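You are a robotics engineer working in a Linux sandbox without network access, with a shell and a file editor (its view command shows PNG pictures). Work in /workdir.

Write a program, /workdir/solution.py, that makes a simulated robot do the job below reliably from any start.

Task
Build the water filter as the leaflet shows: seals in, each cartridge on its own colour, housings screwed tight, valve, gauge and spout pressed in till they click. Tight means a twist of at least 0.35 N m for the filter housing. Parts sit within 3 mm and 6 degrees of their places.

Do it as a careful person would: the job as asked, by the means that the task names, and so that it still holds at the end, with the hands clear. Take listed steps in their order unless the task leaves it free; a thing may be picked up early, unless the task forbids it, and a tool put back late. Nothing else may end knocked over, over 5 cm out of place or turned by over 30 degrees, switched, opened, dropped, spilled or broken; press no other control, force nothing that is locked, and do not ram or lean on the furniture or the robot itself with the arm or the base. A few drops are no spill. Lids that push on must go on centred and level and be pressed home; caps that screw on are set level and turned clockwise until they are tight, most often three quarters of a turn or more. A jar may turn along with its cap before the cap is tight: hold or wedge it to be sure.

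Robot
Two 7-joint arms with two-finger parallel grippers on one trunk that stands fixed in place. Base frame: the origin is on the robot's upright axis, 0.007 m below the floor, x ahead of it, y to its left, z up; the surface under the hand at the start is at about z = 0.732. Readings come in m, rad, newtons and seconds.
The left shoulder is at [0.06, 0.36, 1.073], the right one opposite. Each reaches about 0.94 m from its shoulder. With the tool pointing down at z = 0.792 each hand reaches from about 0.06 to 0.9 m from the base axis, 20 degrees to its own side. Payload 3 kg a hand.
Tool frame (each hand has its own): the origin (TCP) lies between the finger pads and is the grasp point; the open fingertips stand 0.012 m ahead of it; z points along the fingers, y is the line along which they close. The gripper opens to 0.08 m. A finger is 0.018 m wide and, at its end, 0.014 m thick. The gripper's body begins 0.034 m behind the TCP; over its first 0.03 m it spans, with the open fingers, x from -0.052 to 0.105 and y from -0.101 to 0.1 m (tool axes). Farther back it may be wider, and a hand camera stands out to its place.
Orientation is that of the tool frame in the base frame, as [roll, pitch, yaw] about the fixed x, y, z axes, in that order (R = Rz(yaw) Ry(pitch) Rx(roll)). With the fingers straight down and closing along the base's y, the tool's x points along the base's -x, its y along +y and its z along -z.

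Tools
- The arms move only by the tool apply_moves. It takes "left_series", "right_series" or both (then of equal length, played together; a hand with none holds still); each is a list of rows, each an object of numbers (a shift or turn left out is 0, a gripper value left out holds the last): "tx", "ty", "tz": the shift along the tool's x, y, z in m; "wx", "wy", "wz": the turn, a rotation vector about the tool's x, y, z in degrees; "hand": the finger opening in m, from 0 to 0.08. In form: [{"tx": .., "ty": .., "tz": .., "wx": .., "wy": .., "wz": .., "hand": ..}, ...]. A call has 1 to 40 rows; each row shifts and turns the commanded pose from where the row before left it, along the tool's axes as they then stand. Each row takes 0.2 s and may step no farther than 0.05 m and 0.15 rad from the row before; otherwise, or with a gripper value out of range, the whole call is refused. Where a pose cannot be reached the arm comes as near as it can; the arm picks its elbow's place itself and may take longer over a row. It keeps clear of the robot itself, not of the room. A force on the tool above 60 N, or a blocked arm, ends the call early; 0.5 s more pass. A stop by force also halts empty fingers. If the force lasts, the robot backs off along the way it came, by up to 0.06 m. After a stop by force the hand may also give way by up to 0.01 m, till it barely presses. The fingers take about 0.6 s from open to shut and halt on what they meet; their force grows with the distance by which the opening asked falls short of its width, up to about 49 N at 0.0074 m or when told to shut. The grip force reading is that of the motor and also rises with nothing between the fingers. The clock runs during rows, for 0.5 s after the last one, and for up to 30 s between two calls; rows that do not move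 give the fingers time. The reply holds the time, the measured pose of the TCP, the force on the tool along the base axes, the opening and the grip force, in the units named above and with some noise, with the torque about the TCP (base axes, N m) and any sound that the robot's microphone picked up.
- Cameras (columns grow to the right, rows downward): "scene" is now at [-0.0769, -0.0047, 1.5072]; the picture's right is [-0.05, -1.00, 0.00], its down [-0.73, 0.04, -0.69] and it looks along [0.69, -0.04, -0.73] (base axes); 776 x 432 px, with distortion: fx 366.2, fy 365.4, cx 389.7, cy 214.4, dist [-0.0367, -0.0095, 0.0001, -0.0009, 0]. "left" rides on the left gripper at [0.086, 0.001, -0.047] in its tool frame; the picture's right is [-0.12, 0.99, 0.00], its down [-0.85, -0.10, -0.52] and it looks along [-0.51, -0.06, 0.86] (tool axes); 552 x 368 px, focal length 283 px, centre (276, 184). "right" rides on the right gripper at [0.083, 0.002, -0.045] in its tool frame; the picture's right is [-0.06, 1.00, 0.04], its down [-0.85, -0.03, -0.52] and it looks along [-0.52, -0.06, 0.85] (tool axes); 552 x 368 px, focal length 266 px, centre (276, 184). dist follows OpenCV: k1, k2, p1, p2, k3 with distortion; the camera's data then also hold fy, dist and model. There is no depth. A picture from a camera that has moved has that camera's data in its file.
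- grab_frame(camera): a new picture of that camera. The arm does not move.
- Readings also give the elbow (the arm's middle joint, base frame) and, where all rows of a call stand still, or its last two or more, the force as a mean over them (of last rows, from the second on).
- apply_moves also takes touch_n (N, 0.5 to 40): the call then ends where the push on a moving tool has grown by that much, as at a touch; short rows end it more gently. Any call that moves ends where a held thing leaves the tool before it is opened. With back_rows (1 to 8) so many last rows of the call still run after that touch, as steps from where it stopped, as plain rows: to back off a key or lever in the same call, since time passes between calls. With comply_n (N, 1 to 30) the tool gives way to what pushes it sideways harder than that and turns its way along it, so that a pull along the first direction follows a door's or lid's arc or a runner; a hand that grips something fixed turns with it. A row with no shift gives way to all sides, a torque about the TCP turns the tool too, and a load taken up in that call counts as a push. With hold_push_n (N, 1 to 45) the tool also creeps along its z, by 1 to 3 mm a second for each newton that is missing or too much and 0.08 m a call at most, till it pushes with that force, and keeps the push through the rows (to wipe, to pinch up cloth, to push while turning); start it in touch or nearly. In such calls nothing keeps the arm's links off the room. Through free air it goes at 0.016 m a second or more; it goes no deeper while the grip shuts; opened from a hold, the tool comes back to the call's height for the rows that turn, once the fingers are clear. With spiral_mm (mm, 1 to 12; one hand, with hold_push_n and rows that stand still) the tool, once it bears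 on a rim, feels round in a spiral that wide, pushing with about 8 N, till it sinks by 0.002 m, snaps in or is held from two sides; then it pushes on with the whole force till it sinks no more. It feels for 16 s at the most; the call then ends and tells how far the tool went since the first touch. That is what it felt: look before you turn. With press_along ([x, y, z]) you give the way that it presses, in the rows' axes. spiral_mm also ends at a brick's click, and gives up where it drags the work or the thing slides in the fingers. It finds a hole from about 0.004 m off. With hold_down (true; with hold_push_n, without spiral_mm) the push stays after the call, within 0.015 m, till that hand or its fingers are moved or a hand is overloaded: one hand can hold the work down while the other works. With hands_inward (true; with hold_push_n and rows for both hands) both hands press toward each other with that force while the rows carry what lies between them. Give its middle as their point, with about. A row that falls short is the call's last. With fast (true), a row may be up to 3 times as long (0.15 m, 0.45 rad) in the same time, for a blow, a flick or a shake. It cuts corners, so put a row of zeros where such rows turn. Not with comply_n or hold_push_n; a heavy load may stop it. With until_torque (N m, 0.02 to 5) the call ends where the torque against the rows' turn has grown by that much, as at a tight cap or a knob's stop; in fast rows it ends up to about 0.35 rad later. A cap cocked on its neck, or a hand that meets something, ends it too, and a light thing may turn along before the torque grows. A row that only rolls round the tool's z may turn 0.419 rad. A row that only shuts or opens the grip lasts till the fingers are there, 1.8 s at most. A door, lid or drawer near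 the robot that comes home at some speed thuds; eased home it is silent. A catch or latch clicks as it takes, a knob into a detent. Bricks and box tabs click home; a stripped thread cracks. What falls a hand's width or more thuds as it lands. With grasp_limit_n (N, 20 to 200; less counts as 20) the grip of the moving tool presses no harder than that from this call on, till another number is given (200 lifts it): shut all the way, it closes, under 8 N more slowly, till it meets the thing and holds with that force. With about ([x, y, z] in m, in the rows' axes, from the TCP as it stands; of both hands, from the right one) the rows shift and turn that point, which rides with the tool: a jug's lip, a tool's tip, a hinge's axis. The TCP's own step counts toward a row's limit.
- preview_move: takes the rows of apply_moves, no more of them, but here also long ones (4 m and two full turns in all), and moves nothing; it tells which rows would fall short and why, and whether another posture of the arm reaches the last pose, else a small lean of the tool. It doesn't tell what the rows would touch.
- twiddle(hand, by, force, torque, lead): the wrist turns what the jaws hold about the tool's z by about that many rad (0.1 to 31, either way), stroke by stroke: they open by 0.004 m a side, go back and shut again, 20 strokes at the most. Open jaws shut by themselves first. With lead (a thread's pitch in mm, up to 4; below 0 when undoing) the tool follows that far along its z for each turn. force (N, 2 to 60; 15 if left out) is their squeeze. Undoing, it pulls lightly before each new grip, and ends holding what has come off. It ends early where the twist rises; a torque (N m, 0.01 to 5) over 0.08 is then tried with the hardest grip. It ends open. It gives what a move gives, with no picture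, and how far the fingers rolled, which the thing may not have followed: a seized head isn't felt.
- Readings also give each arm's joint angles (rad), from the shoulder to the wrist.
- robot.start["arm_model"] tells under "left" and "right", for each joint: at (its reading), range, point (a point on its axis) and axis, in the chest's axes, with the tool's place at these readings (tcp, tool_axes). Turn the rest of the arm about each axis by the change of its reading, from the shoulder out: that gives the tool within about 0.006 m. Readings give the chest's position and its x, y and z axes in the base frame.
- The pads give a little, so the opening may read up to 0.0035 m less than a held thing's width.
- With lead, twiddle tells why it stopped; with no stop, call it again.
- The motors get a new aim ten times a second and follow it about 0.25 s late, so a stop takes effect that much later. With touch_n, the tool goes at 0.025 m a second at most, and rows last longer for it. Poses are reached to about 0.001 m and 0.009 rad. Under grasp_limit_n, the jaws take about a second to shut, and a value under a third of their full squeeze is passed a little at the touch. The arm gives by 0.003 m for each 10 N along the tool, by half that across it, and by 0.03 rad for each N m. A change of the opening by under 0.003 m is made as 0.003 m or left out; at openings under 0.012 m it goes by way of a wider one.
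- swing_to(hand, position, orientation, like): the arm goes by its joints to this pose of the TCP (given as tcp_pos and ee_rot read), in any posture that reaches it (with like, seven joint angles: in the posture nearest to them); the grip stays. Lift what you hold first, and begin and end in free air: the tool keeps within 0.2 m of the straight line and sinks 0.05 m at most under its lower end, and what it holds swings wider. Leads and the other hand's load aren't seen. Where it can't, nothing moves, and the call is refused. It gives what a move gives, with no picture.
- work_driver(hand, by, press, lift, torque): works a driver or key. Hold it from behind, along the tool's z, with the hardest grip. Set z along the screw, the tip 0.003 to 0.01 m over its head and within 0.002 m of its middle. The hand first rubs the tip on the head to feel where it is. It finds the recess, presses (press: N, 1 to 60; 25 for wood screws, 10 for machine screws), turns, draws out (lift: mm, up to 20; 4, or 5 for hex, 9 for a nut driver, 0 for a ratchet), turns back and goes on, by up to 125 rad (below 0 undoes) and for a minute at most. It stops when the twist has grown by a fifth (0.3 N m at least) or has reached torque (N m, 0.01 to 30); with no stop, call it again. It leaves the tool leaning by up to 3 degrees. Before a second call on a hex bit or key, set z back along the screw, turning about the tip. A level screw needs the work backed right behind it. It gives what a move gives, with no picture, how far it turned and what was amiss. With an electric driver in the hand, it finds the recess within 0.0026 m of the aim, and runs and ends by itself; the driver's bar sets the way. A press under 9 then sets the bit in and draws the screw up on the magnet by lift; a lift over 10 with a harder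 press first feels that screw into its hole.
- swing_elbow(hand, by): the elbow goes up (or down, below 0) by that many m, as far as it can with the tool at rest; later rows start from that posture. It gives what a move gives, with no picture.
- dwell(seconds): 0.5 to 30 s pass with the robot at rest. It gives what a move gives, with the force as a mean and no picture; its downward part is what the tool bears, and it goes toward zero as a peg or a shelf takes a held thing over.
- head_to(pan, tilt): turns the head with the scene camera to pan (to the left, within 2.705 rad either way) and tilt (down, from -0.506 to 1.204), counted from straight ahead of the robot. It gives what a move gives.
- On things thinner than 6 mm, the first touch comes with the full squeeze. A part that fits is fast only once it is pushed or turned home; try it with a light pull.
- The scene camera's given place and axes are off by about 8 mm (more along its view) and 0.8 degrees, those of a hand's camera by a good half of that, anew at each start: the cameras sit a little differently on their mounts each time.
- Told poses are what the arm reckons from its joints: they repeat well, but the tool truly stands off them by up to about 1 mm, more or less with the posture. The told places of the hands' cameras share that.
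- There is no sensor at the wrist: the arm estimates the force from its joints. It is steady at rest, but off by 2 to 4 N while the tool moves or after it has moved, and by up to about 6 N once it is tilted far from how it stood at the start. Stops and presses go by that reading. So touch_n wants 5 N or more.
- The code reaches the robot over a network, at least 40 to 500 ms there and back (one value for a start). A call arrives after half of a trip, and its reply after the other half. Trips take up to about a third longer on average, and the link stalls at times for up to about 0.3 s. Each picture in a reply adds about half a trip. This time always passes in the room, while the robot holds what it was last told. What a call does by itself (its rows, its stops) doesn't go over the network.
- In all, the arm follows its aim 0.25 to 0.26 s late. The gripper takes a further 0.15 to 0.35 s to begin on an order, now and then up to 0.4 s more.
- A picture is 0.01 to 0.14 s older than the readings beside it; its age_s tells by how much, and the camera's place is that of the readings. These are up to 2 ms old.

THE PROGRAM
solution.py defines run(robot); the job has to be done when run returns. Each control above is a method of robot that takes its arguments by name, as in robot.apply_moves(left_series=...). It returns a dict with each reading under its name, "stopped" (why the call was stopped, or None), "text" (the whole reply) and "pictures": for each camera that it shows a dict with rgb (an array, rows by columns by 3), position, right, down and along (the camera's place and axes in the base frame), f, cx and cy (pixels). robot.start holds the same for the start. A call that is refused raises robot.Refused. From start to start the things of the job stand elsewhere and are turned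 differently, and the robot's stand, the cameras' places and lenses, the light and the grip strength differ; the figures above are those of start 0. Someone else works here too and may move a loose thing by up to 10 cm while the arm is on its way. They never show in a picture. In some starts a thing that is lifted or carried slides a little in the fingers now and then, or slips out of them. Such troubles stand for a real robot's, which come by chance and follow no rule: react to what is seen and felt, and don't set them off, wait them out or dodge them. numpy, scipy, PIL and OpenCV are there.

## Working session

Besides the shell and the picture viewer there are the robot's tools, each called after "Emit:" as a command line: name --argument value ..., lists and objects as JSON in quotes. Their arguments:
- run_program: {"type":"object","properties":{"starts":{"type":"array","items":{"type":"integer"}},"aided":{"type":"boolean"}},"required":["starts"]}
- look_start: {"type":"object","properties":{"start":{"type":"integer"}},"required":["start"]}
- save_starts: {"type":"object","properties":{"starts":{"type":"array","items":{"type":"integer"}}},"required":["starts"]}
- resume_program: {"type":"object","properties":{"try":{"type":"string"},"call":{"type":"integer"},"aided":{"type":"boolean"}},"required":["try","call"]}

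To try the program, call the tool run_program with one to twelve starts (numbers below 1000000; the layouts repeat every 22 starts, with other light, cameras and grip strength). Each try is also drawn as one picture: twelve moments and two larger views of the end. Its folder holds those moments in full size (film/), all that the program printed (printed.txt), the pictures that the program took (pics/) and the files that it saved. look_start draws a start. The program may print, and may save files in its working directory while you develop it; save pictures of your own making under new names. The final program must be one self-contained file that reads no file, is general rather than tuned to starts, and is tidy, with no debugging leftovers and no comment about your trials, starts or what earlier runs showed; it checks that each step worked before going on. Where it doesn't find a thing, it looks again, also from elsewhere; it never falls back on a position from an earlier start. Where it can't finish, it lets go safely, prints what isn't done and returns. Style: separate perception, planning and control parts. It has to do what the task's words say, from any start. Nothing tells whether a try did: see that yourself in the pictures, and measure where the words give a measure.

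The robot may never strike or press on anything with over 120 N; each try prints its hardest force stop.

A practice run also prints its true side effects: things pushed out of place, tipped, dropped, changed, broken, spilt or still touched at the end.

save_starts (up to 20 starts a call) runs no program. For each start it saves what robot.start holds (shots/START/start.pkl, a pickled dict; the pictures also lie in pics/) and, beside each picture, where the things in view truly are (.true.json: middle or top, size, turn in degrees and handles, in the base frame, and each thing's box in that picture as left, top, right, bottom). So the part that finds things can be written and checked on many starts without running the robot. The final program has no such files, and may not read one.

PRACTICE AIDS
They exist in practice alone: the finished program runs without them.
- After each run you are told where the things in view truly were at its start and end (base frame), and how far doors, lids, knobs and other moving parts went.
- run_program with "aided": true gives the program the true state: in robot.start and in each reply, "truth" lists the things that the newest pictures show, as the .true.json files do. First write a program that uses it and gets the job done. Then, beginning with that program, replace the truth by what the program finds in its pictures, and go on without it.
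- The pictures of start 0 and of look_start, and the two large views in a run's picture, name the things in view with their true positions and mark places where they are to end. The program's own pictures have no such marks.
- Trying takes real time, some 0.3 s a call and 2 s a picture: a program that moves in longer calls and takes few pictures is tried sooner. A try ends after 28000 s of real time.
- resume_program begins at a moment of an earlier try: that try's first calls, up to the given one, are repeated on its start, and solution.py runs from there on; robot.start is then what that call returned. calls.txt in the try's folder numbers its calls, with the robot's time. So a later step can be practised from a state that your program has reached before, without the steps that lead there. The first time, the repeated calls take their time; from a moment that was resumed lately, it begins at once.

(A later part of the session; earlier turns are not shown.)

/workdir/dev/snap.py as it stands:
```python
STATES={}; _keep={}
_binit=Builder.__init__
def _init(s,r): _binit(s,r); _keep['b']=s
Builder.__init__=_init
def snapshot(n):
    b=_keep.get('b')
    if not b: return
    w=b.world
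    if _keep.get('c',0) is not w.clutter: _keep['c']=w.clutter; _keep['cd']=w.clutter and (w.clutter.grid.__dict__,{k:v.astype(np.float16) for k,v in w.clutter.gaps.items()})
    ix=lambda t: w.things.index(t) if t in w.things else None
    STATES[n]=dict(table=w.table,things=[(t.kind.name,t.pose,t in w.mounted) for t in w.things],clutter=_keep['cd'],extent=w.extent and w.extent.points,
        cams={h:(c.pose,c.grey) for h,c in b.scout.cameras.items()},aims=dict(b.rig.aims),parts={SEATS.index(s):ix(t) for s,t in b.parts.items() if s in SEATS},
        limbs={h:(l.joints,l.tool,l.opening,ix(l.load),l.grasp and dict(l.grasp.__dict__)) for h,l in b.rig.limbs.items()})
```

```bash
cd /workdir && cat src/v_skills.py
```

```text
PRESS_GRASP = replace(FINGERTIPS, frame=raised(FINGERTIPS.frame, 4 * MM))
CAP_GRASPS = [grasp for grasp in HOUSING.grasps if grasp.tilt < DEG]
STROKE, FREE_TURN = 4.3, 11.0
SNUG, TIGHT = 0.45, 0.7
HANDLE, SPOUT_PORT = (next(seat for seat in SEATS if seat.kind is kind) for kind in (HOUSING, SPOUT))
TRIALS = 8


class Handler:
    """Takes, moves and leaves things."""

    def __init__(self, robot):
        self.rig, self.world = Rig(robot), World(NOMINAL_TABLE)
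        self.planner = Planner(self.world, self.rig.limbs)
        self.tactician, self.mover = Tactician(self.planner), Mover(self.rig, self.planner)
        self.scout = Scout(self.rig, self.tactician, self.mover)

    def come_to(self, thing, hold, opening):
        """Brings the open hand before a thing and looks at it; gives the hold's poses for where it truly is."""
        self.rig.grip(hold.hand, opening)
        self.mover.go(hold.hand, hold.joints[0], hold.tools[0], hold.joints)
        expected = thing.pose
        self.scout.refresh(thing, [self.scout.view(hold.hand)])
        return thing.pose @ inverse(expected) @ hold.tools

    def close_on(self, thing, hold, tool):
        rig, hand = self.rig, hold.hand
        rig.limbs[hand].grasp = hold.grasp
        if rig.line(hand, *(backed(tool, distance) for distance in mm(40, 6, 4, 2, 0)), touch_n=FEEL):
            rig.feel(hand, tool, step=2 * MM)
        if gap(rig.limbs[hand].tool, tool)[0] > 4 * MM:
            raise Failure(f"the fingers met something on their way to the {thing.kind.name}")
        if not -4 * MM < rig.grip(hand, 0) - hold.grasp.width < 3 * MM:
            raise Failure(f"the {thing.kind.name} is not properly between the fingers")

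    def let_go(self, hand):
        limb = self.rig.limbs[hand]
        opening = max(limb.grasp.release, limb.opening + 6 * MM)
        limb.load = limb.grasp = None
        if limb.opening > EMPTY:
            self.rig.grip(hand, opening)
        self.rig.line(hand, backed(limb.tool, APPROACH))

    def take(self, thing, hold):
        tools = self.come_to(thing, hold, hold.grasp.opening)
        self.close_on(thing, hold, raised(tools[1], -hold.grasp.sink))
        self.rig.limbs[hold.hand].load = thing
        if self.rig.line(hold.hand, tools[2], step=0.015):
            raise Failure(f"the {thing.kind.name} did not come along")

    def set_down(self, hold):
        self.mover.go(hold.hand, hold.joints[2], hold.tools[2], hold.joints)
        self.rig.feel(hold.hand, raised(hold.tools[1], 8 * MM), BUMP)
        self.rig.feel(hold.hand, raised(hold.tools[1], -1 * MM), step=2 * MM)
        self.let_go(hold.hand)

    def free_hands(self):
        """Lets go of what is gripped where it stands, and sets down what is carried."""
        for hand, limb in self.rig.limbs.items():
            if limb.load:
                height = limb.load.kind.lowest(limb.load.pose) - self.world.table
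                self.rig.line(hand, raised(limb.tool, np.clip(0.15 - height, 0, 0.11)), step=0.02)
                hold = self.tactician.unloading(hand)
                if hold:
                    self.set_down(hold)
                else:
                    self.rig.feel(hand, raised(limb.tool, -height - 0.11), step=2 * MM)
            if limb.grasp:
                self.let_go(hand)

    def shove(self, thing):
        """Pushes a thing that the fingers cannot get round into the open, if there is a way."""
        rig, hold = self.rig, self.tactician.shove(thing)
        if hold:
            rig.grip(hold.hand, 0)
            self.mover.go(hold.hand, hold.joints[0], hold.tools[0], hold.joints)
            if not rig.feel(hold.hand, hold.tools[1]):
                rig.feel(hold.hand, hold.tools[-2])
            rig.line(hold.hand, backed(rig.limbs[hold.hand].tool, APPROACH))

    def draw_base(self, handle, hold):
        """Moves the base by a handle, with its weight taken off the table."""
        base, limb = self.world.base, self.rig.limbs[hold.hand]
        tools = self.come_to(base, hold, hold.grasp.release)
        self.close_on(handle, hold, tools[1])
        start = limb.tool
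        self.rig.line(hold.hand, *raised(tools[1:-1], (4 if handle is base else 9) * MM), tools[-2], step=8 * MM)
        end = limb.tool @ inverse(start) @ base.pose
        self.world.move_base(flat_pose(*place(end)[:2], self.world.table, bearing(end[:3, 0])))
        self.let_go(hold.hand)
        self.scout.refind_base(self.scout.circle_base())


class Builder(Handler):
    """Puts the filter together."""

    def __init__(self, robot):
        super().__init__(robot)
        self.parts, self.done, self.screwed, self.clicked = {}, [], set(), set()
        self.latest, self.loosened = None, False

    def choose(self, seat, reluctance):
        """A loose part for a seat, the hold to take it in, and the hold to set it down in if it has to be taken anew.

        Where the tall spout keeps the hands from another fitting, it is stood loosely in its port ahead of time.
        """
        loose = self.world.loose(seat.kind)
        if seat.kind is HOUSING:
            loose.sort(key=lambda thing: -self.tactician.taking(thing).costs.min())
        loose.sort(key=lambda thing: seat.distance(self.world.base, thing) > 0.06)
        for thing in loose:
            self.latest = thing
            if seat.kind in FITTINGS and not self.scout.relocate(thing):
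                raise Failure(f"the {seat.name} is not where it was")
            hold, detour = self.tactician.pick(thing, seat, reluctance)
            if hold:
                return thing, hold, detour
        if loose and seat.kind in (VALVE, GAUGE) and SPOUT_PORT not in self.parts:
            self.set_in(self.fetch(SPOUT_PORT), SPOUT_PORT)
            return self.choose(seat, reluctance)
        if loose:
            self.shove(self.latest)
        raise Failure(f"no {seat.kind.name} can be {'taken as it lies' if loose else 'seen'}")

    def fetch(self, seat):
        """Gets a part into a hand that can set it into the seat, and gives that hand."""
        for detours in range(4):
            thing, hold, detour = self.choose(seat, DETOUR * detours)
            self.take(thing, hold)
            if not detour:
                return hold.hand
            self.set_down(detour)
        raise Failure(f"the {seat.kind.name} cannot be got into a useful hold")

    def bring_over(self, hand, seat):
        """Carries a part over its seat; gives its turn about the seat's axis, and the watcher if the other hand can watch."""
        limb = self.rig.limbs[hand]
        for _ in range(3):
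            hold = self.tactician.seating(limb.load, seat, [limb.grasp]).best(only(hand))
            if not hold:
                break
            spin = inverse(seat.frame(self.world.base, seat.loose)) @ hold.frame
            self.mover.go(hand, hold.joints[2], hold.tools[2], hold.joints)
            watcher = self.scout.watch(hold, seat)
            self.scout.measure_load(hand, watcher)
            shift, turn = gap(hold.grasp.frame, limb.grasp.frame)
            if shift < 5 * MM and turn < 8 * DEG:
                return spin, watcher
        raise Failure(f"the {seat.kind.name} has slid too far in the fingers")

    def line_up(self, hand, seat, spin, watcher):
        """Brings a part's foot straight over the mouth of its seat. A seal, being limp, may hang as it does."""
        limb, base, start = self.rig.limbs[hand], self.world.base, self.world.base.pose
        for _ in range(4):
            spin = pose(axes=(inverse(base.pose) @ limb.load.pose)[:3, :3]) if seat.kind is SEAL else spin
            heights = (max(self.height(limb.load), seat.mouth + 5 * MM), seat.mouth + 5 * MM)
            aims = [self.rig.aim_for(hand, seat.frame(base, height) @ spin @ limb.grasp.frame) for height in heights]
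            if self.rig.line(hand, *aims, touch_n=BUMP) and self.rig.feel(hand, aims[1], BUMP):
                raise Failure(f"the {seat.kind.name} met something on its way down")
            self.scout.measure_load(hand, watcher)
            if gap(start, base.pose)[0] > 10 * MM:
                raise Failure(f"the base moves away under the {seat.kind.name}")
            miss = inverse(seat.frame(base, heights[1]) @ spin) @ limb.load.pose
            if norm(miss[:2, 3]) < 1 * MM and (seat.kind is SEAL or angle_between(miss[:3, 2], EZ) < 2 * DEG):
                break

    def height(self, part):
        return part.pose[2, 3] - self.world.base.pose[2, 3]

    def finger_room(self, hand):
        """How far a hand may sink before its fingers come close to the collars."""
        limb = self.rig.limbs[hand]
        balls = carried(limb.tool, finger_balls(limb.opening))
        return (balls[:, 2] - balls[:, 3]).min() - self.world.table - COLLAR_TOP - 2 * MM

    def set_in(self, hand, seat):
        """Sets the part that a hand holds loosely into its seat."""
        rig, part = self.rig, self.rig.limbs[hand].load
        spin, watcher = self.bring_over(hand, seat)
        depth = seat.loose + (3 * MM if seat.kind in FITTINGS else -8 * MM)
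        along_pads = unit(np.cross(EZ, (spin @ rig.limbs[hand].grasp.frame)[:3, 1]))
        for offset in mm(0, 0, 2.5, -2.5, 5, -5):
            self.line_up(hand, seat, shifted(spin, offset * along_pads), watcher)
            above = rig.aims[hand]
            rig.feel(hand, raised(above, max(depth - self.height(part), -self.finger_room(hand))), step=1.5 * MM)
            if self.height(part) > seat.inside:
                rig.feel_for_hole(hand, 3 * MM)
            if self.height(part) < seat.inside and norm(place(rig.limbs[hand].tool - above)[:2]) < 4.5 * MM:
                self.parts[seat] = part
                rig.limbs[hand].load = None
                self.world.mount(part)
                return self.let_go(hand)
            rig.line(hand, above)
            self.scout.measure_load(hand, watcher)
        raise Failure(f"the {seat.name} does not go in")

    def put_home(self, part, seat, height):
        part.pose = seat.frame(self.world.base, height) @ turned(EZ, -self.twist(part))
        self.world.mount(part)

    def twist(self, part):
        """The turn that would bring a part in line with the base."""
        return angle_about(EZ, part.pose[:3, 0], self.world.base.pose[:3, 0])

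    def check_seated(self, part, seat):
        self.put_home(part, seat, seat.home)
        self.scout.inspect(part, seat)
        if self.height(part) - seat.home > 3.5 * MM:
            raise Failure(f"the {seat.name} sits too high")
        self.put_home(part, seat, seat.home)

    def centre_seal(self, hand, above):
        """Closes the fingers to a seal's width just over its collar, which pushes it off the rim."""
        self.rig.line(hand, above)
        self.rig.grip(hand, 76 * MM)
        self.rig.line(hand, raised(above, -1 * MM - self.finger_room(hand)), step=3 * MM)
        self.rig.grip(hand, 58 * MM)
        self.rig.grip(hand, 64 * MM)
        self.rig.line(hand, above)
        self.rig.grip(hand, PRESS_GRASP.opening)

    def press_seal(self, seal, seat):
        """Pushes a seal down with both fingertips, crosswise by turns, till they have met the floor twice running."""
        top, floored = seat.mouth + 3 * MM, 0
        self.put_home(seal, seat, top)
        hold, _ = self.tactician.stroke(seal, np.pi / 2, [PRESS_GRASP])
        tools = self.come_to(self.world.base, hold, PRESS_GRASP.opening)[1:-1]
        limb = self.rig.limbs[hold.hand]
        for way, force in zip([tools[:1]] + [tools, tools[::-1]] * 3, (25, 25, 32, 36, 36, 36, 36)):
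            self.rig.line(hold.hand, *way)
            bottom = raised(way[-1], seat.home - top)
            self.rig.press(hold.hand, bottom, force)
            short = limb.tool[2, 3] - bottom[2, 3]
            floored = floored + 1 if short < 2 * MM else 0
            if floored == 2:
                break
            if short > 8 * MM:
                self.centre_seal(hold.hand, way[-1])
        self.rig.line(hold.hand, way[-1], backed(way[-1], APPROACH))
        if floored < 2:
            raise Failure("the seal does not go down")

    def tighten(self, hand, seat, room, eyes):
        """Turns a gripped housing on slowly, bearing down on it so that the base stays put.

        It is tight once the twist has stopped it twice running, or once the base turns along even so.
        Tells whether that came about within the room that the wrist has.
        """
        snug = False
        while room > 0.1:
            self.rig.bear_down(hand, 18)
            angle, step, torque = (0.2, 0.025, TIGHT) if snug else (0.6, 0.05, SNUG)
            rolled, stopped = self.rig.roll(hand, min(room, angle), step, until_torque=torque)
            if self.scout.base_turn(eyes, seat, rolled) > 4 * DEG or stopped and snug:
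                return True
            room, snug = room - max(rolled, step), stopped
        return False

    def screw(self, housing, seat):
        """Turns a housing down its thread, stroke by stroke, till it is tight."""
        rig, lean = self.rig, housing.pose[:3, 2] * (1, 1, 0)
        self.put_home(housing, seat, np.clip(self.height(housing), seat.home, seat.loose))
        hold, stroke = self.tactician.stroke(housing, -STROKE, CAP_GRASPS)
        hand, stroke = hold.hand, -stroke
        start = self.come_to(self.world.base, hold, hold.grasp.release)[1]
        eyes = [hand, other(hand)] if self.scout.watch(hold, seat) else [hand]
        if norm(lean) > 4.5 * DEG:
            self.close_on(housing, hold, shifted(start, HOUSING_HEIGHT * lean))
            rig.line(hand, raised(start, 5 * MM), start, step=3 * MM)
        else:
            self.close_on(housing, hold, start)
        free = FREE_TURN * (seat not in self.screwed)
        self.screwed.add(seat)
        for _ in range(int(2 * FREE_TURN / stroke) + 2):
            if free > 0.1:
                rig.bear_down(hand, 6)
                rolled, stopped = rig.roll(hand, free / np.ceil(free / stroke), until_torque=TIGHT)
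                free = 0.0 if stopped else free - rolled
            elif self.tighten(hand, seat, stroke, eyes):
                return self.let_go(hand)
            rig.grip(hand, hold.grasp.release)
            level = max(rig.limbs[hand].tool[2, 3], (seat.frame(self.world.base, seat.home) @ hold.grasp.frame)[2, 3])
            rolled = (angle_about(-EZ, start[:3, 0], rig.aims[hand][:3, 0]) + 1) % (2 * np.pi) - 1
            rig.line(hand, raised(start, level - start[2, 3]) @ turned(EZ, rolled))
            rig.roll(hand, -rolled)
            rig.grip(hand, 0)
        raise Failure("the housing does not come tight")

    def press_fitting(self, part, seat):
        """Turns a fitting in its port, stroke by stroke, till it faces as in the leaflet, and presses it home."""
        self.put_home(part, seat, seat.loose)
        for _ in range(12):
            self.scout.inspect(part, seat)
            self.put_home(part, seat, seat.loose)
            twist = self.twist(part)
            hold, angle = self.tactician.stroke(part, twist, part.kind.grasps)
            tools = self.come_to(self.world.base, hold, hold.grasp.release)
            self.close_on(part, hold, tools[1])
            self.rig.line(hold.hand, *tools[2:-1])
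            part.pose = part.pose @ turned(EZ, angle)
            self.world.mount(part)
            if abs(twist) < 8 * DEG and angle == twist:
                self.rig.press_till_click(hold.hand)
                if not self.rig.clicks:
                    raise Failure(f"the {seat.name} did not click")
                self.clicked.add(seat)
                return self.let_go(hold.hand)
            self.let_go(hold.hand)
        raise Failure(f"the {seat.name} cannot be turned the right way")

    def make_reachable(self, seat):
        """Moves the base where the work is hard to reach: by a collar or a port at first, later by the middle housing."""
        kinds = FITTINGS if seat.kind in FITTINGS else (HOUSING,)
        seats = [ahead for ahead in SEATS if ahead.kind in kinds and ahead not in self.done]
        handle = self.parts[HANDLE] if HANDLE in self.done else self.world.base
        hold = self.tactician.drag(handle, seats)
        if hold:
            self.loosened = HANDLE in self.done
            self.draw_base(handle, hold)
        if self.loosened:
            self.screw(self.parts[HANDLE], HANDLE)
            self.loosened = False

    def fill(self, seat):
        self.make_reachable(seat)
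        if seat not in self.parts:
            self.set_in(self.fetch(seat), seat)
        part = self.parts[seat]
        if seat.kind is SEAL:
            self.press_seal(part, seat)
        elif seat.kind is HOUSING:
            self.screw(part, seat)
        elif seat.kind in FITTINGS and seat not in self.clicked:
            self.press_fitting(part, seat)
        self.check_seated(part, seat)

    def recover(self, seat):
        self.free_hands()
        self.world.mounted.pop(self.parts.pop(seat, None), None)
        part = self.scout.review((self.latest or self.world.base).middle, seat)
        if part:
            self.parts[seat] = part
            self.world.mount(part)

    def attempt(self, seat):
        self.rig.clicks = 0
        for trial in range(TRIALS):
            try:
                if trial:
                    self.recover(seat)
                return self.fill(seat)
            except Failure as failure:
                print(f"{seat.name}: {failure}")
        raise Failure(f"the {seat.name} could not be fitted")

    def build(self):
        self.scout.take_stock()
        for seat in SEATS:
            self.attempt(seat)
            self.done.append(seat)

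    def withdraw(self):
        self.free_hands()
        for hand in HANDS * 2:
            self.mover.park(hand)


def run(robot):
    builder = Builder(robot)
    for step in (builder.build, builder.withdraw):
        try:
            step()
        except Failure as failure:
            print(f"Stopped: {failure}.")
    undone = [seat.name for seat in SEATS if seat not in builder.done]
    print(f"Not done: {', '.join(undone)}." if undone else "The water filter is built.")
```

```bash
cd /workdir && cat src/t_rig.py src/n_moves.py
```

```text
# ======================================================================================
# Control
# ======================================================================================

ROW_SHIFT, ROW_TURN, ROW_ROLL, CALL_ROWS = 0.045, 0.14, 0.41, 40
GIVE = 0.15 * MM
FEEL, BUMP = 8.0, 12.0
EMPTY = 1.5 * MM


class Refusal(Failure):
    """The robot would not do what it was told."""


def plain(values):
    return [float(value) for value in values]


def row(shift=(0, 0, 0), turn=(0, 0, 0)):
    return dict(zip(("tx", "ty", "tz", "wx", "wy", "wz"), plain([*shift, *np.degrees(turn)])))


def rows_between(start, end, step=ROW_SHIFT):
    distance, angle = gap(start, end)
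    poses = blend(start, end, np.linspace(0, 1, int(max(distance / step, angle / ROW_TURN)) + 2))
    return [row(place(move), rotvec(move[:3, :3])) for move in inverse(poses[:-1]) @ poses[1:]]


class Rig:
    """The robot's controls in terms of poses; keeps the limbs up to date with every reply."""

    def __init__(self, robot):
        self.robot, self.clicks = robot, 0
        self.limbs = {hand: Limb(Arm(robot.start, hand), None, None, 0.0) for hand in HANDS}
        self.note(robot.start)
        self.aims = {hand: limb.tool for hand, limb in self.limbs.items()}

    def note(self, reply):
        self.reply = reply
        self.clicks += any("heard" in line and ("snap" in line or "click" in line) for line in reply["text"].lower().splitlines())
        for hand, limb in self.limbs.items():
            limb.joints, limb.opening = np.array(reply[f"{hand}_joint angles"]), reply[f"{hand}_width"]
            limb.put(pose(reply[f"{hand}_tcp_pos"], Rotation.from_euler("xyz", reply[f"{hand}_ee_rot"]).as_matrix()))

    def force(self, hand):
        return np.array(self.reply[f"{hand}_contact_force"])

    def call(self, name, **arguments):
        try:
            self.note(getattr(self.robot, name)(**arguments))
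        except self.robot.Refused as refusal:
            raise Refusal(f"{name} was refused: {refusal}") from None
        for hand, limb in self.limbs.items():
            if limb.load and (limb.opening < EMPTY or "left the tool" in str(self.reply["stopped"])):
                lost, limb.load, limb.opening, self.aims[hand] = limb.load, None, 0.0, limb.tool
                raise Failure(f"the {lost.kind.name} slipped out of the fingers")
        return self.reply["stopped"]

    def swing(self, hand, joints, tool=None, splits=4):
        """Goes to a posture by the joints, in pieces short enough for the hand and its load to keep to the planned way."""
        limb = self.limbs[hand]
        tool = limb.arm.tool(joints) if tool is None else tool
        way = place(limb.arm.tool(limb.joints + np.linspace(0, 1, 9)[:, None] * (joints - limb.joints)))
        bulge = norm(np.cross(way - way[0], unit(way[-1] - way[0]))).max()
        dip, most = min(way[0, 2], way[-1, 2]) - way[:, 2].min(), 0.95 if limb.load else np.inf
        if bulge < 0.12 and dip < 0.03 and np.abs(joints - limb.joints).max() < most and self.try_swing(hand, joints, tool):
            self.aims[hand] = limb.tool if self.reply["stopped"] else tool
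        elif not splits:
            self.line(hand, tool)
        else:
            self.swing(hand, (limb.joints + joints) / 2, None, splits - 1)
            self.swing(hand, joints, tool, splits - 1)
        if self.reply["stopped"]:
            raise Failure(f"the {hand} arm was stopped on its way: {self.reply['stopped']}")

    def try_swing(self, hand, joints, tool):
        try:
            self.call("swing_to", hand=hand, position=plain(place(tool)), like=plain(joints),
                      orientation=plain(Rotation.from_matrix(tool[:3, :3]).as_euler("xyz")))
        except Refusal:
            return False
        return True

    def play(self, hand, rows, **options):
        """Runs rows and tells why they were stopped, if they were."""
        for start in range(0, len(rows), CALL_ROWS):
            if self.call("apply_moves", **{f"{hand}_series": rows[start:start + CALL_ROWS]}, **options):
                break
        return self.reply["stopped"]

    def line(self, hand, *goals, step=ROW_SHIFT, **options):
        """Moves the tool straight from pose to pose and tells why it was stopped, if it was."""
        rows = [piece for start, end in zip((self.aims[hand], *goals), goals) for piece in rows_between(start, end, step)]
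        stopped = self.play(hand, rows, **options)
        self.aims[hand] = self.limbs[hand].tool if stopped else goals[-1]
        return stopped

    def feel(self, hand, goal, force=FEEL, step=ROW_SHIFT):
        """Moves the tool straight to a pose or till it touches something. A touch counts once it comes twice at one place."""
        for _ in range(5):
            before = self.limbs[hand].tool
            if not self.line(hand, goal, step=step, touch_n=force):
                return False
            if gap(before, self.limbs[hand].tool)[0] < 1.5 * MM:
                break
        return True

    def aim_for(self, hand, goal):
        """The aim that brings the tool to a nearby pose, given the little by which it now misses its aim."""
        return goal @ inverse(self.limbs[hand].tool) @ self.aims[hand]

    def feel_for_hole(self, hand, width):
        limb = self.limbs[hand]
        self.play(hand, [{}] * 3, hold_push_n=8, spiral_mm=width / MM, press_along=plain(-limb.tool[2, :3]))
        self.aims[hand] = limb.tool

    def bear_down(self, hand, force):
        """Presses with a tool that points down and is held where it is."""
        aim = self.aims[hand]
        self.line(hand, raised(aim, self.limbs[hand].tool[2, 3] - aim[2, 3] - 3.3 * GIVE * force))

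    def press(self, hand, goal, force):
        """Pushes a tool that points down towards a pose with about the given force."""
        self.line(hand, raised(goal, -2.3 * GIVE * force), step=2.5 * MM, touch_n=force)

    def press_till_click(self, hand):
        """Presses a gripped part straight down, harder step by step and yielding sideways, till it clicks or will not."""
        limb, start, idle, clicks = self.limbs[hand], self.aims[hand], self.force(hand), self.clicks
        origin, slant = place(limb.tool), -EZ
        for depth in np.arange(4, 40, 2.5) * MM:
            if self.line(hand, shifted(start, depth * slant)) or self.clicks > clicks or norm(self.force(hand)) > 50:
                break
            slant = slant + (GIVE * (self.force(hand) - idle) + origin - place(limb.tool)) * (1, 1, 0) / depth
        self.line(hand, raised(start, limb.tool[2, 3] - origin[2]))

    def roll(self, hand, angle, step=ROW_ROLL, **options):
        """Rolls the tool about its own axis; tells how far it got and why it was stopped, if it was."""
        limb, count = self.limbs[hand], int(abs(angle) / step) + 1
        tool, wrist = limb.tool, limb.joints[6]
        stopped = self.play(hand, [row(turn=angle / count * EZ)] * count, **options)
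        about_right = np.sign(angle) * abs(limb.joints[6] - wrist)
        rolled = about_right + wrap(angle_about(tool[:3, 2], tool[:3, 0], limb.tool[:3, 0]) - about_right)
        self.aims[hand] = limb.tool if stopped else self.aims[hand] @ turned(EZ, angle)
        return rolled, stopped

    def grip(self, hand, opening, **options):
        self.play(hand, [{"hand": float(np.clip(opening, 0, MAX_OPENING))}], **options)
        return self.limbs[hand].opening

    def picture(self, camera):
        return self.robot.grab_frame(camera=camera)["pictures"][camera]


DETOUR, TOO_HARD = 3.0, 6.5
FINGERTIPS = Grasp(pose(12.1 * MM * EZ) @ DOWN, 15 * MM, 22 * MM)
SHUT_TIPS = [Grasp(turned(EZ, turn) @ pose(9 * MM * abs(np.sin(tilt)) * EZ) @ turned(EY, tilt) @ FINGERTIPS.frame, 0.0, 0.0, abs(tilt))
             for turn in circle(4) for tilt in np.array(both_ways(0, 20, 40, 60)) * DEG]


@dataclass
class Hold:
    """A way to take or leave a thing: the tool's poses and postures when drawn back, at the thing, and after the move."""
    hand: str
    grasp: Grasp
    tools: np.ndarray
    joints: np.ndarray
    cost: float

    @property
    def frame(self):
        return self.tools[1] @ inverse(self.grasp.frame)


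class Station:
    """What it costs to take or leave a thing, by hand, by pose of the thing and by grasp."""

    def __init__(self, planner, thing, frames, grasps, rise=LIFT, extra=0.0, leaving=False, touched=(), back=0.0):
        tools = frames[:, None] @ np.array([grasp.frame for grasp in grasps])
        paths = np.stack([backed(tools, APPROACH), backed(tools, APPROACH / 2), tools,
                          raised(backed(tools, back / 2), rise / 2), raised(backed(tools, back), rise)], 2).reshape(-1, 5, 4, 4)
        costs = (np.broadcast_to(extra, (2, *tools.shape[:2])) + [grasp.cost for grasp in grasps]).reshape(2, -1)
        costs[:, paths[:, 2, 2, 2] > 0.3] = np.inf
        openings = np.tile([grasp.release if leaving else grasp.opening for grasp in grasps], len(frames))
        live = np.isfinite(costs).any(0)
        costs[:, live] += planner.hand_cost(paths[live], openings[live], (thing,), touched, thing.kind.lowest(frames[0]))
        joints, costs = zip(*(planner.stops(hand, paths[:, ::2], cost) for hand, cost in zip(HANDS, costs)))
        self.grasps, self.paths = grasps, paths[:, ::2].reshape(*tools.shape[:2], 3, 4, 4)
        self.joints, self.costs = np.reshape(joints, (2, *tools.shape[:2], 3, 7)), np.reshape(costs, (2, *tools.shape[:2]))

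    def best(self, extra=0.0):
        """The cheapest hold, given further costs by hand, pose and grasp; None if there is none."""
        total = self.costs + extra
        hand, frame, grasp = index = np.unravel_index(total.argmin(), total.shape)
        if np.isfinite(total[index]):
            return Hold(HANDS[hand], self.grasps[grasp], self.paths[frame, grasp], self.joints[index], total[index])
        return None

    @property
    def least(self):
        return self.costs.min(1, keepdims=True)


def only(hand):
    return np.where(np.array(HANDS) == hand, 0, np.inf)[:, None, None]


class Tactician:
    """Chooses hands, grasps and places for moving things."""

    def __init__(self, planner):
        self.planner, self.world = planner, planner.world

    def standing_cost(self, thing, frames, least, ample, skip=()):
        """How tight it is for the thing itself at each pose."""
        rooms = [self.planner.rooms(carried(batch, thing.kind.balls), (thing, *skip), table=False).min(-1) for batch in batches(frames, 200)]
        return crowding(np.concatenate(rooms), least, ample)

    def taking(self, thing):
        """Taking a thing where it is: straight up or, if there is no room for that, back along the way that the hand came."""
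        under = REST if thing.middle[2] < self.world.table + REST_TOP + 6 * MM else BASE
        station = partial(Station, self.planner, thing, thing.kind.spins(thing.pose), thing.kind.grasps,
                          touched=self.world.all_of(REST, under) if thing.kind is SEAL else ())
        upward = station()
        return upward if upward.costs.min() < np.inf or thing.kind is SPOUT else station(rise=3 * MM, back=APPROACH)

    def seating(self, thing, seat, grasps, turns=24):
        """Setting a part loosely into its seat. A fitting may go in at any turn, since it can be turned there."""
        base = self.world.base
        spins = wrap(circle(turns))
        frames = seat.frame(base, seat.loose) @ turned(EZ, spins)
        extra = np.zeros(len(spins))
        if not thing.kind.round:
            extra = (spins != 0) * 2.0 + 0.5 * np.abs(spins) + self.standing_cost(thing, frames, 4 * MM, 10 * MM, (base,))
        return Station(self.planner, thing, frames, grasps, seat.clear - seat.loose, extra[:, None], leaving=True,
                       touched=(base,) if thing.kind is SEAL else ())

    def spots(self, thing, count=400, rests=()):
        """Poses on free parts of the table, in the given ways of resting or the usual ones, with their costs."""
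        kind, random = thing.kind, np.random.default_rng(0)
        rests = np.array([rest for rest in rests or kind.rests[:2] if kind.lowest(rest) < 2 * MM])
        x, y, yaw = random.uniform((0.4, -0.5, -np.pi), (0.8, 0.5, np.pi), (6 * count, 3)).T
        frames = flat_pose(x, y, self.world.table, yaw) @ rests[random.integers(len(rests), size=len(x))]
        costs = self.standing_cost(thing, frames, 0.02, FAR) + np.where(self.world.on_table(place(frames)), 0, np.inf)
        best = np.argsort(costs, kind="stable")[:count]
        return frames[best], costs[best]

    def probe(self):
        """A way to set the fingertips on a free part of the table, near the base."""
        patch = Thing(SEAL, np.eye(4))
        frames, costs = self.spots(patch)
        costs = costs + 5 * norm(place(frames) - place(self.world.base.pose))
        return Station(self.planner, patch, frames, [FINGERTIPS], extra=costs[:, None]).best()

    def detour(self, thing, grasps, before, after):
        """The best way to set a thing down so as to take it anew; None if there is none.

        Before and after are costs by hand and grasp: of the given grasps so far, and of the kind's grasps from then on.
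        """
        spots, costs = self.spots(thing)
        frames = thing.kind.spins(spots[:, None], 4)
        spins = frames.shape[1]
        leaving = Station(self.planner, thing, np.vstack(frames), grasps, extra=costs.repeat(spins)[:, None] + before, leaving=True)
        chosen = np.argsort(leaving.costs.min((0, 2)).reshape(-1, spins).min(1))[:100]
        again = Station(self.planner, thing, np.vstack(frames[chosen]), thing.kind.grasps, extra=after + DETOUR)
        onward = np.full(len(spots), np.inf)
        onward[chosen] = again.costs.min((0, 2)).reshape(-1, spins).min(1)
        return leaving.best(onward.repeat(spins)[:, None])

    def unloading(self, hand):
        """A way to set down a hand's load so that it rests or, failing that, as it hangs; None if there is none."""
        load, grasps = self.planner.limbs[hand].load, [self.planner.limbs[hand].grasp]
        hanging = pose(axes=load.pose[:3, :3])
        frames, costs = self.spots(load, rests=[raised(hanging, -load.kind.lowest(hanging))])
        return (self.detour(load, grasps, only(hand), 0.0)
                or Station(self.planner, load, frames, grasps, extra=costs[:, None] + only(hand), leaving=True).best())

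    def pick(self, thing, seat, reluctance):
        """The hold in which to take a part that is bound for a seat, and the one to set it down in if that is better by far enough."""
        grasps = thing.kind.grasps
        taking, seating = self.taking(thing), self.seating(thing, seat, grasps)
        direct = (taking.least + seating.least).min() - reluctance
        if taking.costs.min() + seating.costs.min() + 2 * DETOUR < direct:
            easiest = np.argsort(taking.costs.min((0, 1)))[:6]
            leaving = self.detour(thing, [grasps[index] for index in easiest], taking.least[..., easiest], seating.least)
            if leaving and leaving.cost < direct:
                return taking.best(only(leaving.hand) + [0 if grasp is leaving.grasp else np.inf for grasp in grasps]), leaving
        return taking.best(seating.least), None

    def along(self, thing, ways, grasps, extra=0.0, moving=()):
        """The best hold that takes a thing along one of the ways (ways by poses), with others moving along."""
        tools = (ways[:, None] @ np.array([grasp.frame for grasp in grasps])[:, None]).reshape(-1, *ways.shape[1:])
        paths = np.concatenate([backed(tools[:, :1], APPROACH), tools, backed(tools[:, -1:], APPROACH)], 1)
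        openings = np.tile([grasp.release for grasp in grasps], len(ways))
        costs = (np.broadcast_to(extra, len(ways))[:, None] + [grasp.cost for grasp in grasps]).ravel()
        costs += np.maximum(self.planner.hand_cost(paths[:, :2], openings, (thing,)),
                            self.planner.hand_cost(paths[:, 2:], openings, (thing, *moving)))
        joints, costs = map(np.array, zip(*(self.planner.stops(hand, paths, costs, haste=0.3) for hand in HANDS)))
        hand, best = np.unravel_index(costs.argmin(), costs.shape)
        return Hold(HANDS[hand], grasps[best % len(grasps)], paths[best], joints[hand, best], costs[hand, best])

    def stroke(self, thing, turn, grasps):
        """A hold that turns an upright thing about its axis by as much of the given angle as can be; and that angle."""
        starts, found = thing.kind.spins(thing.pose, 24), []
        for share in (1, 0.75, 0.55, 0.4, 0.28, 0.18):
            loss = 2.5 * np.log(1 / share) + (share < 1)
            if all(hold.cost > loss + 0.5 for hold, _ in found):
                angles = np.linspace(0, share * turn, int(abs(share * turn) / 0.4) + 2)
                found.append((self.along(thing, starts[:, None] @ turned(EZ, angles), grasps, loss), angles[-1]))
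        hold, angle = min(found, key=lambda option: option[0].cost)
        if hold.cost == np.inf:
            raise Failure(f"no hand can turn the {thing.kind.name}")
        return hold, angle

    def shove(self, thing):
        """A way for the shut fingertips to push a thing out into the open; None if there is none."""
        random, count, balls = self.planner.random, 3000, carried(thing.pose, thing.kind.balls)
        yaws, lengths = random.uniform((-np.pi, 0.02), (np.pi, 0.15), (count, 2)).T
        aims, shares = random.choice(balls, count), np.linspace(0, 1, 9)
        x, y, z = (aims[:, :3] + aims[:, 3:] * random.uniform((-1, -1, -0.8), (1, 1, 0.6), (count, 3))).T
        lines = flat_pose(x, y, np.maximum(z, self.world.table + 2 * MM), yaws)
        ahead, aside, _, radii = np.moveaxis(carried(inverse(lines), balls), -1, 0)
        rear = np.where(np.abs(aside) < radii + 14 * MM, ahead - radii, 0).min(1)
        ways = lines[:, None] @ pose((rear[:, None] - 20 * MM + (lengths[:, None] + 8 * MM) * shares)[..., None] * EX)
        moved = shifted(thing.pose, (lengths[:, None] * shares)[..., None] * heading(yaws)[:, None])
        pressed = min(self.planner.rooms(balls, (thing,), table=False).min(), 0) - 2 * MM
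        costs = self.standing_cost(thing, moved, pressed, 5 * MM).mean(1) + 2 * self.standing_cost(thing, moved[:, -1], 8 * MM, 40 * MM)
        costs += 12 * lengths + 4 * np.abs(aside.mean(1)) / thing.kind.reach + 60 * (z - self.world.table)
        costs += 5 * ~self.world.on_table(place(moved[:, -1]))
        tips = self.planner.rooms(carried(ways, mm((0, 0, 9, 9))), (thing,), table=False).min((1, 2))
        best = np.argsort(costs + crowding(tips, 2.2 * MM, 7 * MM))[:60]
        hold = self.along(None, ways[best], SHUT_TIPS, costs[best], (thing,))
        return hold if hold.cost < np.inf else None

    def overreach(self, frames, seats):
        """For each pose of the base, a rough cost of how far a wrist has to go from a shoulder to work at the seats."""
        shoulders = np.array([limb.arm.shoulder for limb in self.planner.limbs.values()])
        needs = [norm(apply(frames, seat.spot + wrists)[..., None, :] - shoulders).min((-1, -2)) - easy
                 for seat in seats for wrists, easy in WRISTS[seat.kind]]
        return 250 * np.max(needs, axis=0, initial=0)

    def handy(self, kind):
        """The grasps in which a kind can be taken with ease, where it is or from elsewhere on the table."""
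        part = Thing(kind, np.eye(4))
        frames = np.vstack(kind.spins(self.spots(part, 80)[0][:, None], 4))
        stations = [Station(self.planner, part, frames, kind.grasps), *map(self.taking, self.world.loose(kind))]
        return [grasp for grasp, *costs in zip(kind.grasps, *(station.costs.min((0, 1)) for station in stations)) if min(costs) < 4]

    def hardship(self, frames, seats):
        """For each pose of the base, what the hardest of the work at the seats would cost."""
        if seats[0].kind not in FITTINGS:
            return self.overreach(frames, seats)
        world, before, costs = self.world, self.world.base.pose, np.zeros(len(frames))
        for seat in seats:
            part, handy = Thing(seat.kind, np.eye(4)), self.handy(seat.kind) or seat.kind.grasps
            for index, frame in enumerate(frames):
                world.move_base(frame)
                pressing = self.seating(part, seat, part.kind.grasps, 24 if part.kind.round else 1)
                costs[index] = max(costs[index], pressing.costs.min() + self.seating(part, seat, handy).costs.min())
            world.move_base(before)
        return costs

    def drag(self, handle, seats):
        """A hold on the handle that moves the base to where the work at the seats is easier; None if there is no need or way.

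        By a housing the base can only be turned clockwise, since the other way undoes the thread.
        """
        base, random, count = self.world.base, self.planner.random, 2500
        now = self.hardship(base.pose[None], seats)[0]
        if now < TOO_HARD:
            return None
        shifts, yaws = random.laplace(0, 0.07, (count, 3)) * (1, 1, 0), wrap(random.laplace(0, 0.6, count))
        shares = np.linspace(0, 1, 7)
        if handle is not base:
            yaws, shares = -5.2 * random.uniform(0, 1, count) ** 2, np.linspace(0, 1, 13)
        ways = shifted(base.pose @ turned(EZ, yaws[:, None] * shares), shifts[:, None] * shares[:, None])
        costs = np.where(self.world.on_table(place(ways[:, -1])), 5 * norm(shifts) + 0.7 * np.abs(yaws), np.inf)
        costs += self.standing_cost(base, ways[:, 2:], 6 * MM, 30 * MM, self.world.mounted).mean(1)
        likely = np.argsort(costs + self.overreach(ways[:, -1], seats) / 2 + random.uniform(0, 3, count))[:20]
        hardships = self.hardship(ways[likely, -1], seats)
        ways, costs = ways[likely], costs[likely] + np.where(hardships < now - 2, hardships, np.inf)
        best = np.argsort(costs)[:5]
        ways = handle.kind.spins((ways[best] @ inverse(base.pose) @ handle.pose)[:, :, None], 24).swapaxes(1, 2)
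        hold = self.along(handle, np.vstack(ways), [grasp for grasp in handle.kind.grasps if grasp.tilt < 40 * DEG],
                          costs[best].repeat(ways.shape[1]), (base, *self.world.mounted))
        return hold if hold.cost < np.inf else None


def wrist_points(tilt=0.0, *sides):
    """Where the wrist is, from a spot of the base, when the hand works there tilted towards each of the sides; in degrees."""
    return 0.05 * EZ + 0.207 * (np.cos(tilt * DEG) * EZ + np.sin(tilt * DEG) * heading(np.array(sides or [0]) * DEG))


WRISTS = {HOUSING: [(wrist_points(), 0.77)], VALVE: [(wrist_points(60, 180, 225, 270), 0.72), (wrist_points(25, 250), 0.73)],
          GAUGE: [(wrist_points(30, 270), 0.73)], SPOUT: [(wrist_points(), 0.78)]}
```

```bash
cd /workdir && cat dev/x_rec.py dev/hooks.py dev/build.py
```

```text
# ---- development only: records every call and prints what perception found
import pickle,time,traceback,os
np.set_printoptions(precision=2,suppress=True,linewidth=200)
LOG=[]
def log(*a):
    s=' '.join(str(x) for x in a); LOG.append(s); _logf.write(s+'\n'); _logf.flush()
def brief(name,kw,r):
    if name=='grab_frame': return 'pic '+kw['camera']
    h=kw.get('hand') or ('left' if 'left_series' in kw else 'right'); rows=kw.get(h+'_series',[])
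    what='swing' if name=='swing_to' else 'grip %.0f'%(rows[0]['hand']*1e3) if len(rows)==1 and list(rows[0])==['hand'] else 'rows%d'%len(rows) if rows else name
    opt={k:v for k,v in kw.items() if k in('touch_n','until_torque','hold_push_n','spiral_mm')}
    extra=[l for l in r['text'].split('\n') if not l.startswith(('t:','left_','right_','chest','head pan')) and 'joints allow' not in l and 'stops so far' not in l]
    extra=[l.replace('the force on the tool','F').replace('The commanded pose now lies on','CMD')[:170] for l in extra]
    return f"{h[0]} {what} {opt or ''} t{r['t']:.0f} p{np.array(r[h+'_tcp_pos'])*1e3} F{np.array(r[h+'_contact_force'])} T{np.array(r[h+'_ft_torque'])} w{r[h+'_width']*1e3:.1f} {extra or ''}"+(f" q{np.array(r[h+'_joint angles'])}" if name=='swing_to' else '')
class Rec:
    def __init__(s,robot): s.r=robot; s.start=robot.start; s.Refused=robot.Refused; s.n=0; s.truth=[]; s.f=None if 'Replay' in globals() else open('rec.pkl','wb'); s.save(('start',{},robot.start))
    def save(s,x):
        if s.f:
            n,k,r=x
            if isinstance(r,dict) and r.get('pictures'): r=dict(r,pictures={c:dict(p,rgb=cv2.imencode('.png',p['rgb'],[cv2.IMWRITE_PNG_COMPRESSION,1])[1]) for c,p in r['pictures'].items()})
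            pickle.dump((n,k,r),s.f); s.f.flush()
    def __getattr__(s,name):
        def f(**kw):
            snapshot(s.n); s.n+=1
            try: r=getattr(s.r,name)(**kw)
            except s.Refused as e: s.save((name,kw,str(e))); log(s.n,'REFUSED',name,e); raise
            s.save((name,kw,r)); log(s.n,brief(name,kw,r))
            if name=='grab_frame': s.truth=r.get('truth',[])
            return r
        return f
def rel(f): return '%s r%s'%(place(f)*1e3,rotvec(f[:3,:3])/DEG)
def tr(thing):
    c=apply(thing.pose,np.mean([[sg*max(sg*s.frame[i,3]+s.extent(s.frame[i,:3]) for s in thing.kind.solids) for i in range(3)] for sg in (-1,1)],0)-(thing.kind is BASE)*1.5*MM*EZ); ts=[t for t in REC.truth if thing.kind.name.split()[-1] in t['name'] and 'centre' in t]
    if not ts: return ''
    t=min(ts,key=lambda t:norm(t['centre']-c)); return 'TE %s yaw %s tilt %s'%((t['centre']-c)*1e3,t.get('yaw'),t.get('tilt'))
def hook(cls,name,after=None,before=None):
    f=getattr(cls,name)
    def g(s,*a,**k):
        b=before(s,*a,**k) if before else None
        r=None
        try: r=f(s,*a,**k); return r
        finally:
            if after:
                try: after(s,b,r,*a,**k)
                except Exception: log('hook',traceback.format_exc())
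    setattr(cls,name,g)
exec(open('/workdir/dev/hooks.py').read())
exec(open('/workdir/dev/snap.py').read())
_run=run
def run(robot):
    global REC,_logf,print
    _logf=open('log.txt' if 'Replay' not in globals() else '/tmp/replay.txt','w'); REC=Rec(robot); t0=time.time(); c0=time.process_time()
    import builtins
    def print(*a): builtins.print(REC.n,*a); log('PRINT',*a)
    try: _run(REC)
    except Exception: print(traceback.format_exc()[-900:])
    if 'Replay' not in globals(): pickle.dump(STATES,open('states.pkl','wb'))
    print('real %.0f cpu %.0f'%(time.time()-t0,time.process_time()-c0))
hook(Scout,'refresh',lambda s,b,r,t,views,**k: log('   refresh',t.kind.name,'moved',(t.middle-apply(b,t.kind.middle))*1e3,'%.1fdeg'%(gap(b,t.pose)[1]/DEG),'sup %.2f like %.2f'%(support(t,views,s.world.things),likeness(t,views,s.world.things)),rel(s.world.mounted[t]) if t in s.world.mounted else '',tr(t)),lambda s,t,*a,**k:t.pose)
def _ml(s,b,views,hand,*a,**k):
    l=s.rig.limbs[hand]; w=s.world
    if views: log('   load slid',rel(inverse(l.grasp.frame)@b),'in base',rel(inverse(w.base.pose)@l.load.pose),'sup',np.array([[support(t,[v],w.things) for v in views] for t in (l.load,w.base)]).ravel(),'d',np.array([norm(place(v.pose)-place(l.load.pose)) for v in views]),tr(l.load),'| base',tr(w.base)[8:])
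hook(Scout,'measure_load',_ml,lambda s,hand,*a,**k:s.rig.limbs[hand].grasp.frame)
hook(Scout,'calibrate',lambda s,b,r,*a: log('   cams',[rel(c.pose) for c in s.cameras.values()],'table %.4f'%s.world.table,tr(s.world.base)))
hook(Search,'best',lambda s,b,r,*a,**k: r and r[1] and log('   found',r[1].kind.name,'%.2f'%r[0],r[1].middle*1e3))
hook(Builder,'fill',None,lambda s,seat: log('=====',seat.name))
hook(Tactician,'pick',lambda s,b,r,*a: log('   pick',[h and '%s tilt %.0f w%.0f cost %.1f'%(h.hand,h.grasp.tilt/DEG,h.grasp.width*1e3,h.cost) for h in r]))
hook(Scout,'relocate',lambda s,b,r,t,*a: log('   relocate',t.kind.name,'moved',(t.middle-apply(b,t.kind.middle))*1e3,'%.1fdeg'%(gap(b,t.pose)[1]/DEG),tr(t)),lambda s,t,*a,**k:t.pose)
hook(Tactician,'stroke',lambda s,b,r,t,turn,*a: r and log('   stroke %.2f of %.2f %s tilt %.0f w%.0f cost %.1f'%(r[1],turn,r[0].hand,r[0].grasp.tilt/DEG,r[0].grasp.width*1e3,r[0].cost)))
hook(Search,'in_seat',lambda s,b,r,t: log('   in_seat %.2f'%r[0],rel(inverse(s.world.base.pose)@r[1].pose),tr(r[1])))
def draw(v,things,focus,others,r=200,span=.06):
    sc=float(np.clip(r/(span*v.focal/norm(focus-place(v.pose))),1,8)); c=v.project(focus)[0]; c=np.clip(c,0,[552,368])
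    M=np.array([[sc,0,r-sc*c[0]],[0,sc,r-sc*c[1]]]); im=cv2.warpAffine(np.clip(v.rgb/v.camera.grey*95,0,255).astype(np.uint8)[...,::-1].copy(),M,(2*r,2*r),flags=cv2.INTER_CUBIC)
    for t in things:
        l=outline(t,place(v.pose),span/25,others); l=l[v.shows(l.points)]
        for p in v.project(l.points)[0]@M[:,:2].T+M[:,2]:
            x,y=int(round(p[0])),int(round(p[1]))
            if 0<=x<2*r and 0<=y<2*r: im[y:y+2,x:x+2]=(0,255,0)
    cv2.putText(im,str(REC.n),(4,18),0,.6,(0,255,255),2); return im
SHEET=[]; DRAW=[int(x) for x in os.environ.get('DRAW','').split(',') if x]
def show(views,things,focus,others):
    if REC.n in DRAW:
        SHEET.extend(draw(v,things,focus,others,span=float(os.environ.get('SPAN',.06))) for v in views[:4]); L=SHEET+[SHEET[0]*0]*(-len(SHEET)%4 if len(SHEET)>4 else 0)
        cv2.imwrite('/workdir/dev/a.png',np.vstack([np.hstack(L[i:i+4]) for i in range(0,len(L),4)]))
hook(Scout,'measure_load',lambda s,b,v,hand,*a,**k: v and show(v,[s.rig.limbs[hand].load,s.world.base],place(s.rig.limbs[hand].load.pose),s.world.things))
hook(Scout,'refresh',lambda s,b,r,t,views,**k: (t.kind is not BASE or os.environ.get('BASE')) and show(views,[t,s.world.base],t.middle,s.world.things))
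if hasattr(Scout,'feel_table'): hook(Scout,'feel_table',lambda s,b,r: log('   table %.4f -> %.4f'%(b,s.world.table)),lambda s:s.world.table)
"""build.py [extra files]: concatenates src into solution.py, with dev extras at the end"""
import glob,sys
s=''.join(open(f).read() for f in sorted(glob.glob('/workdir/src/[a-z]_*.py')))
for f in sys.argv[1:]: s+='\n\n'+open(f).read()
open('/workdir/solution.py','w').write(s); compile(s,'solution.py','exec'); print(len(s.splitlines()),'lines')
```

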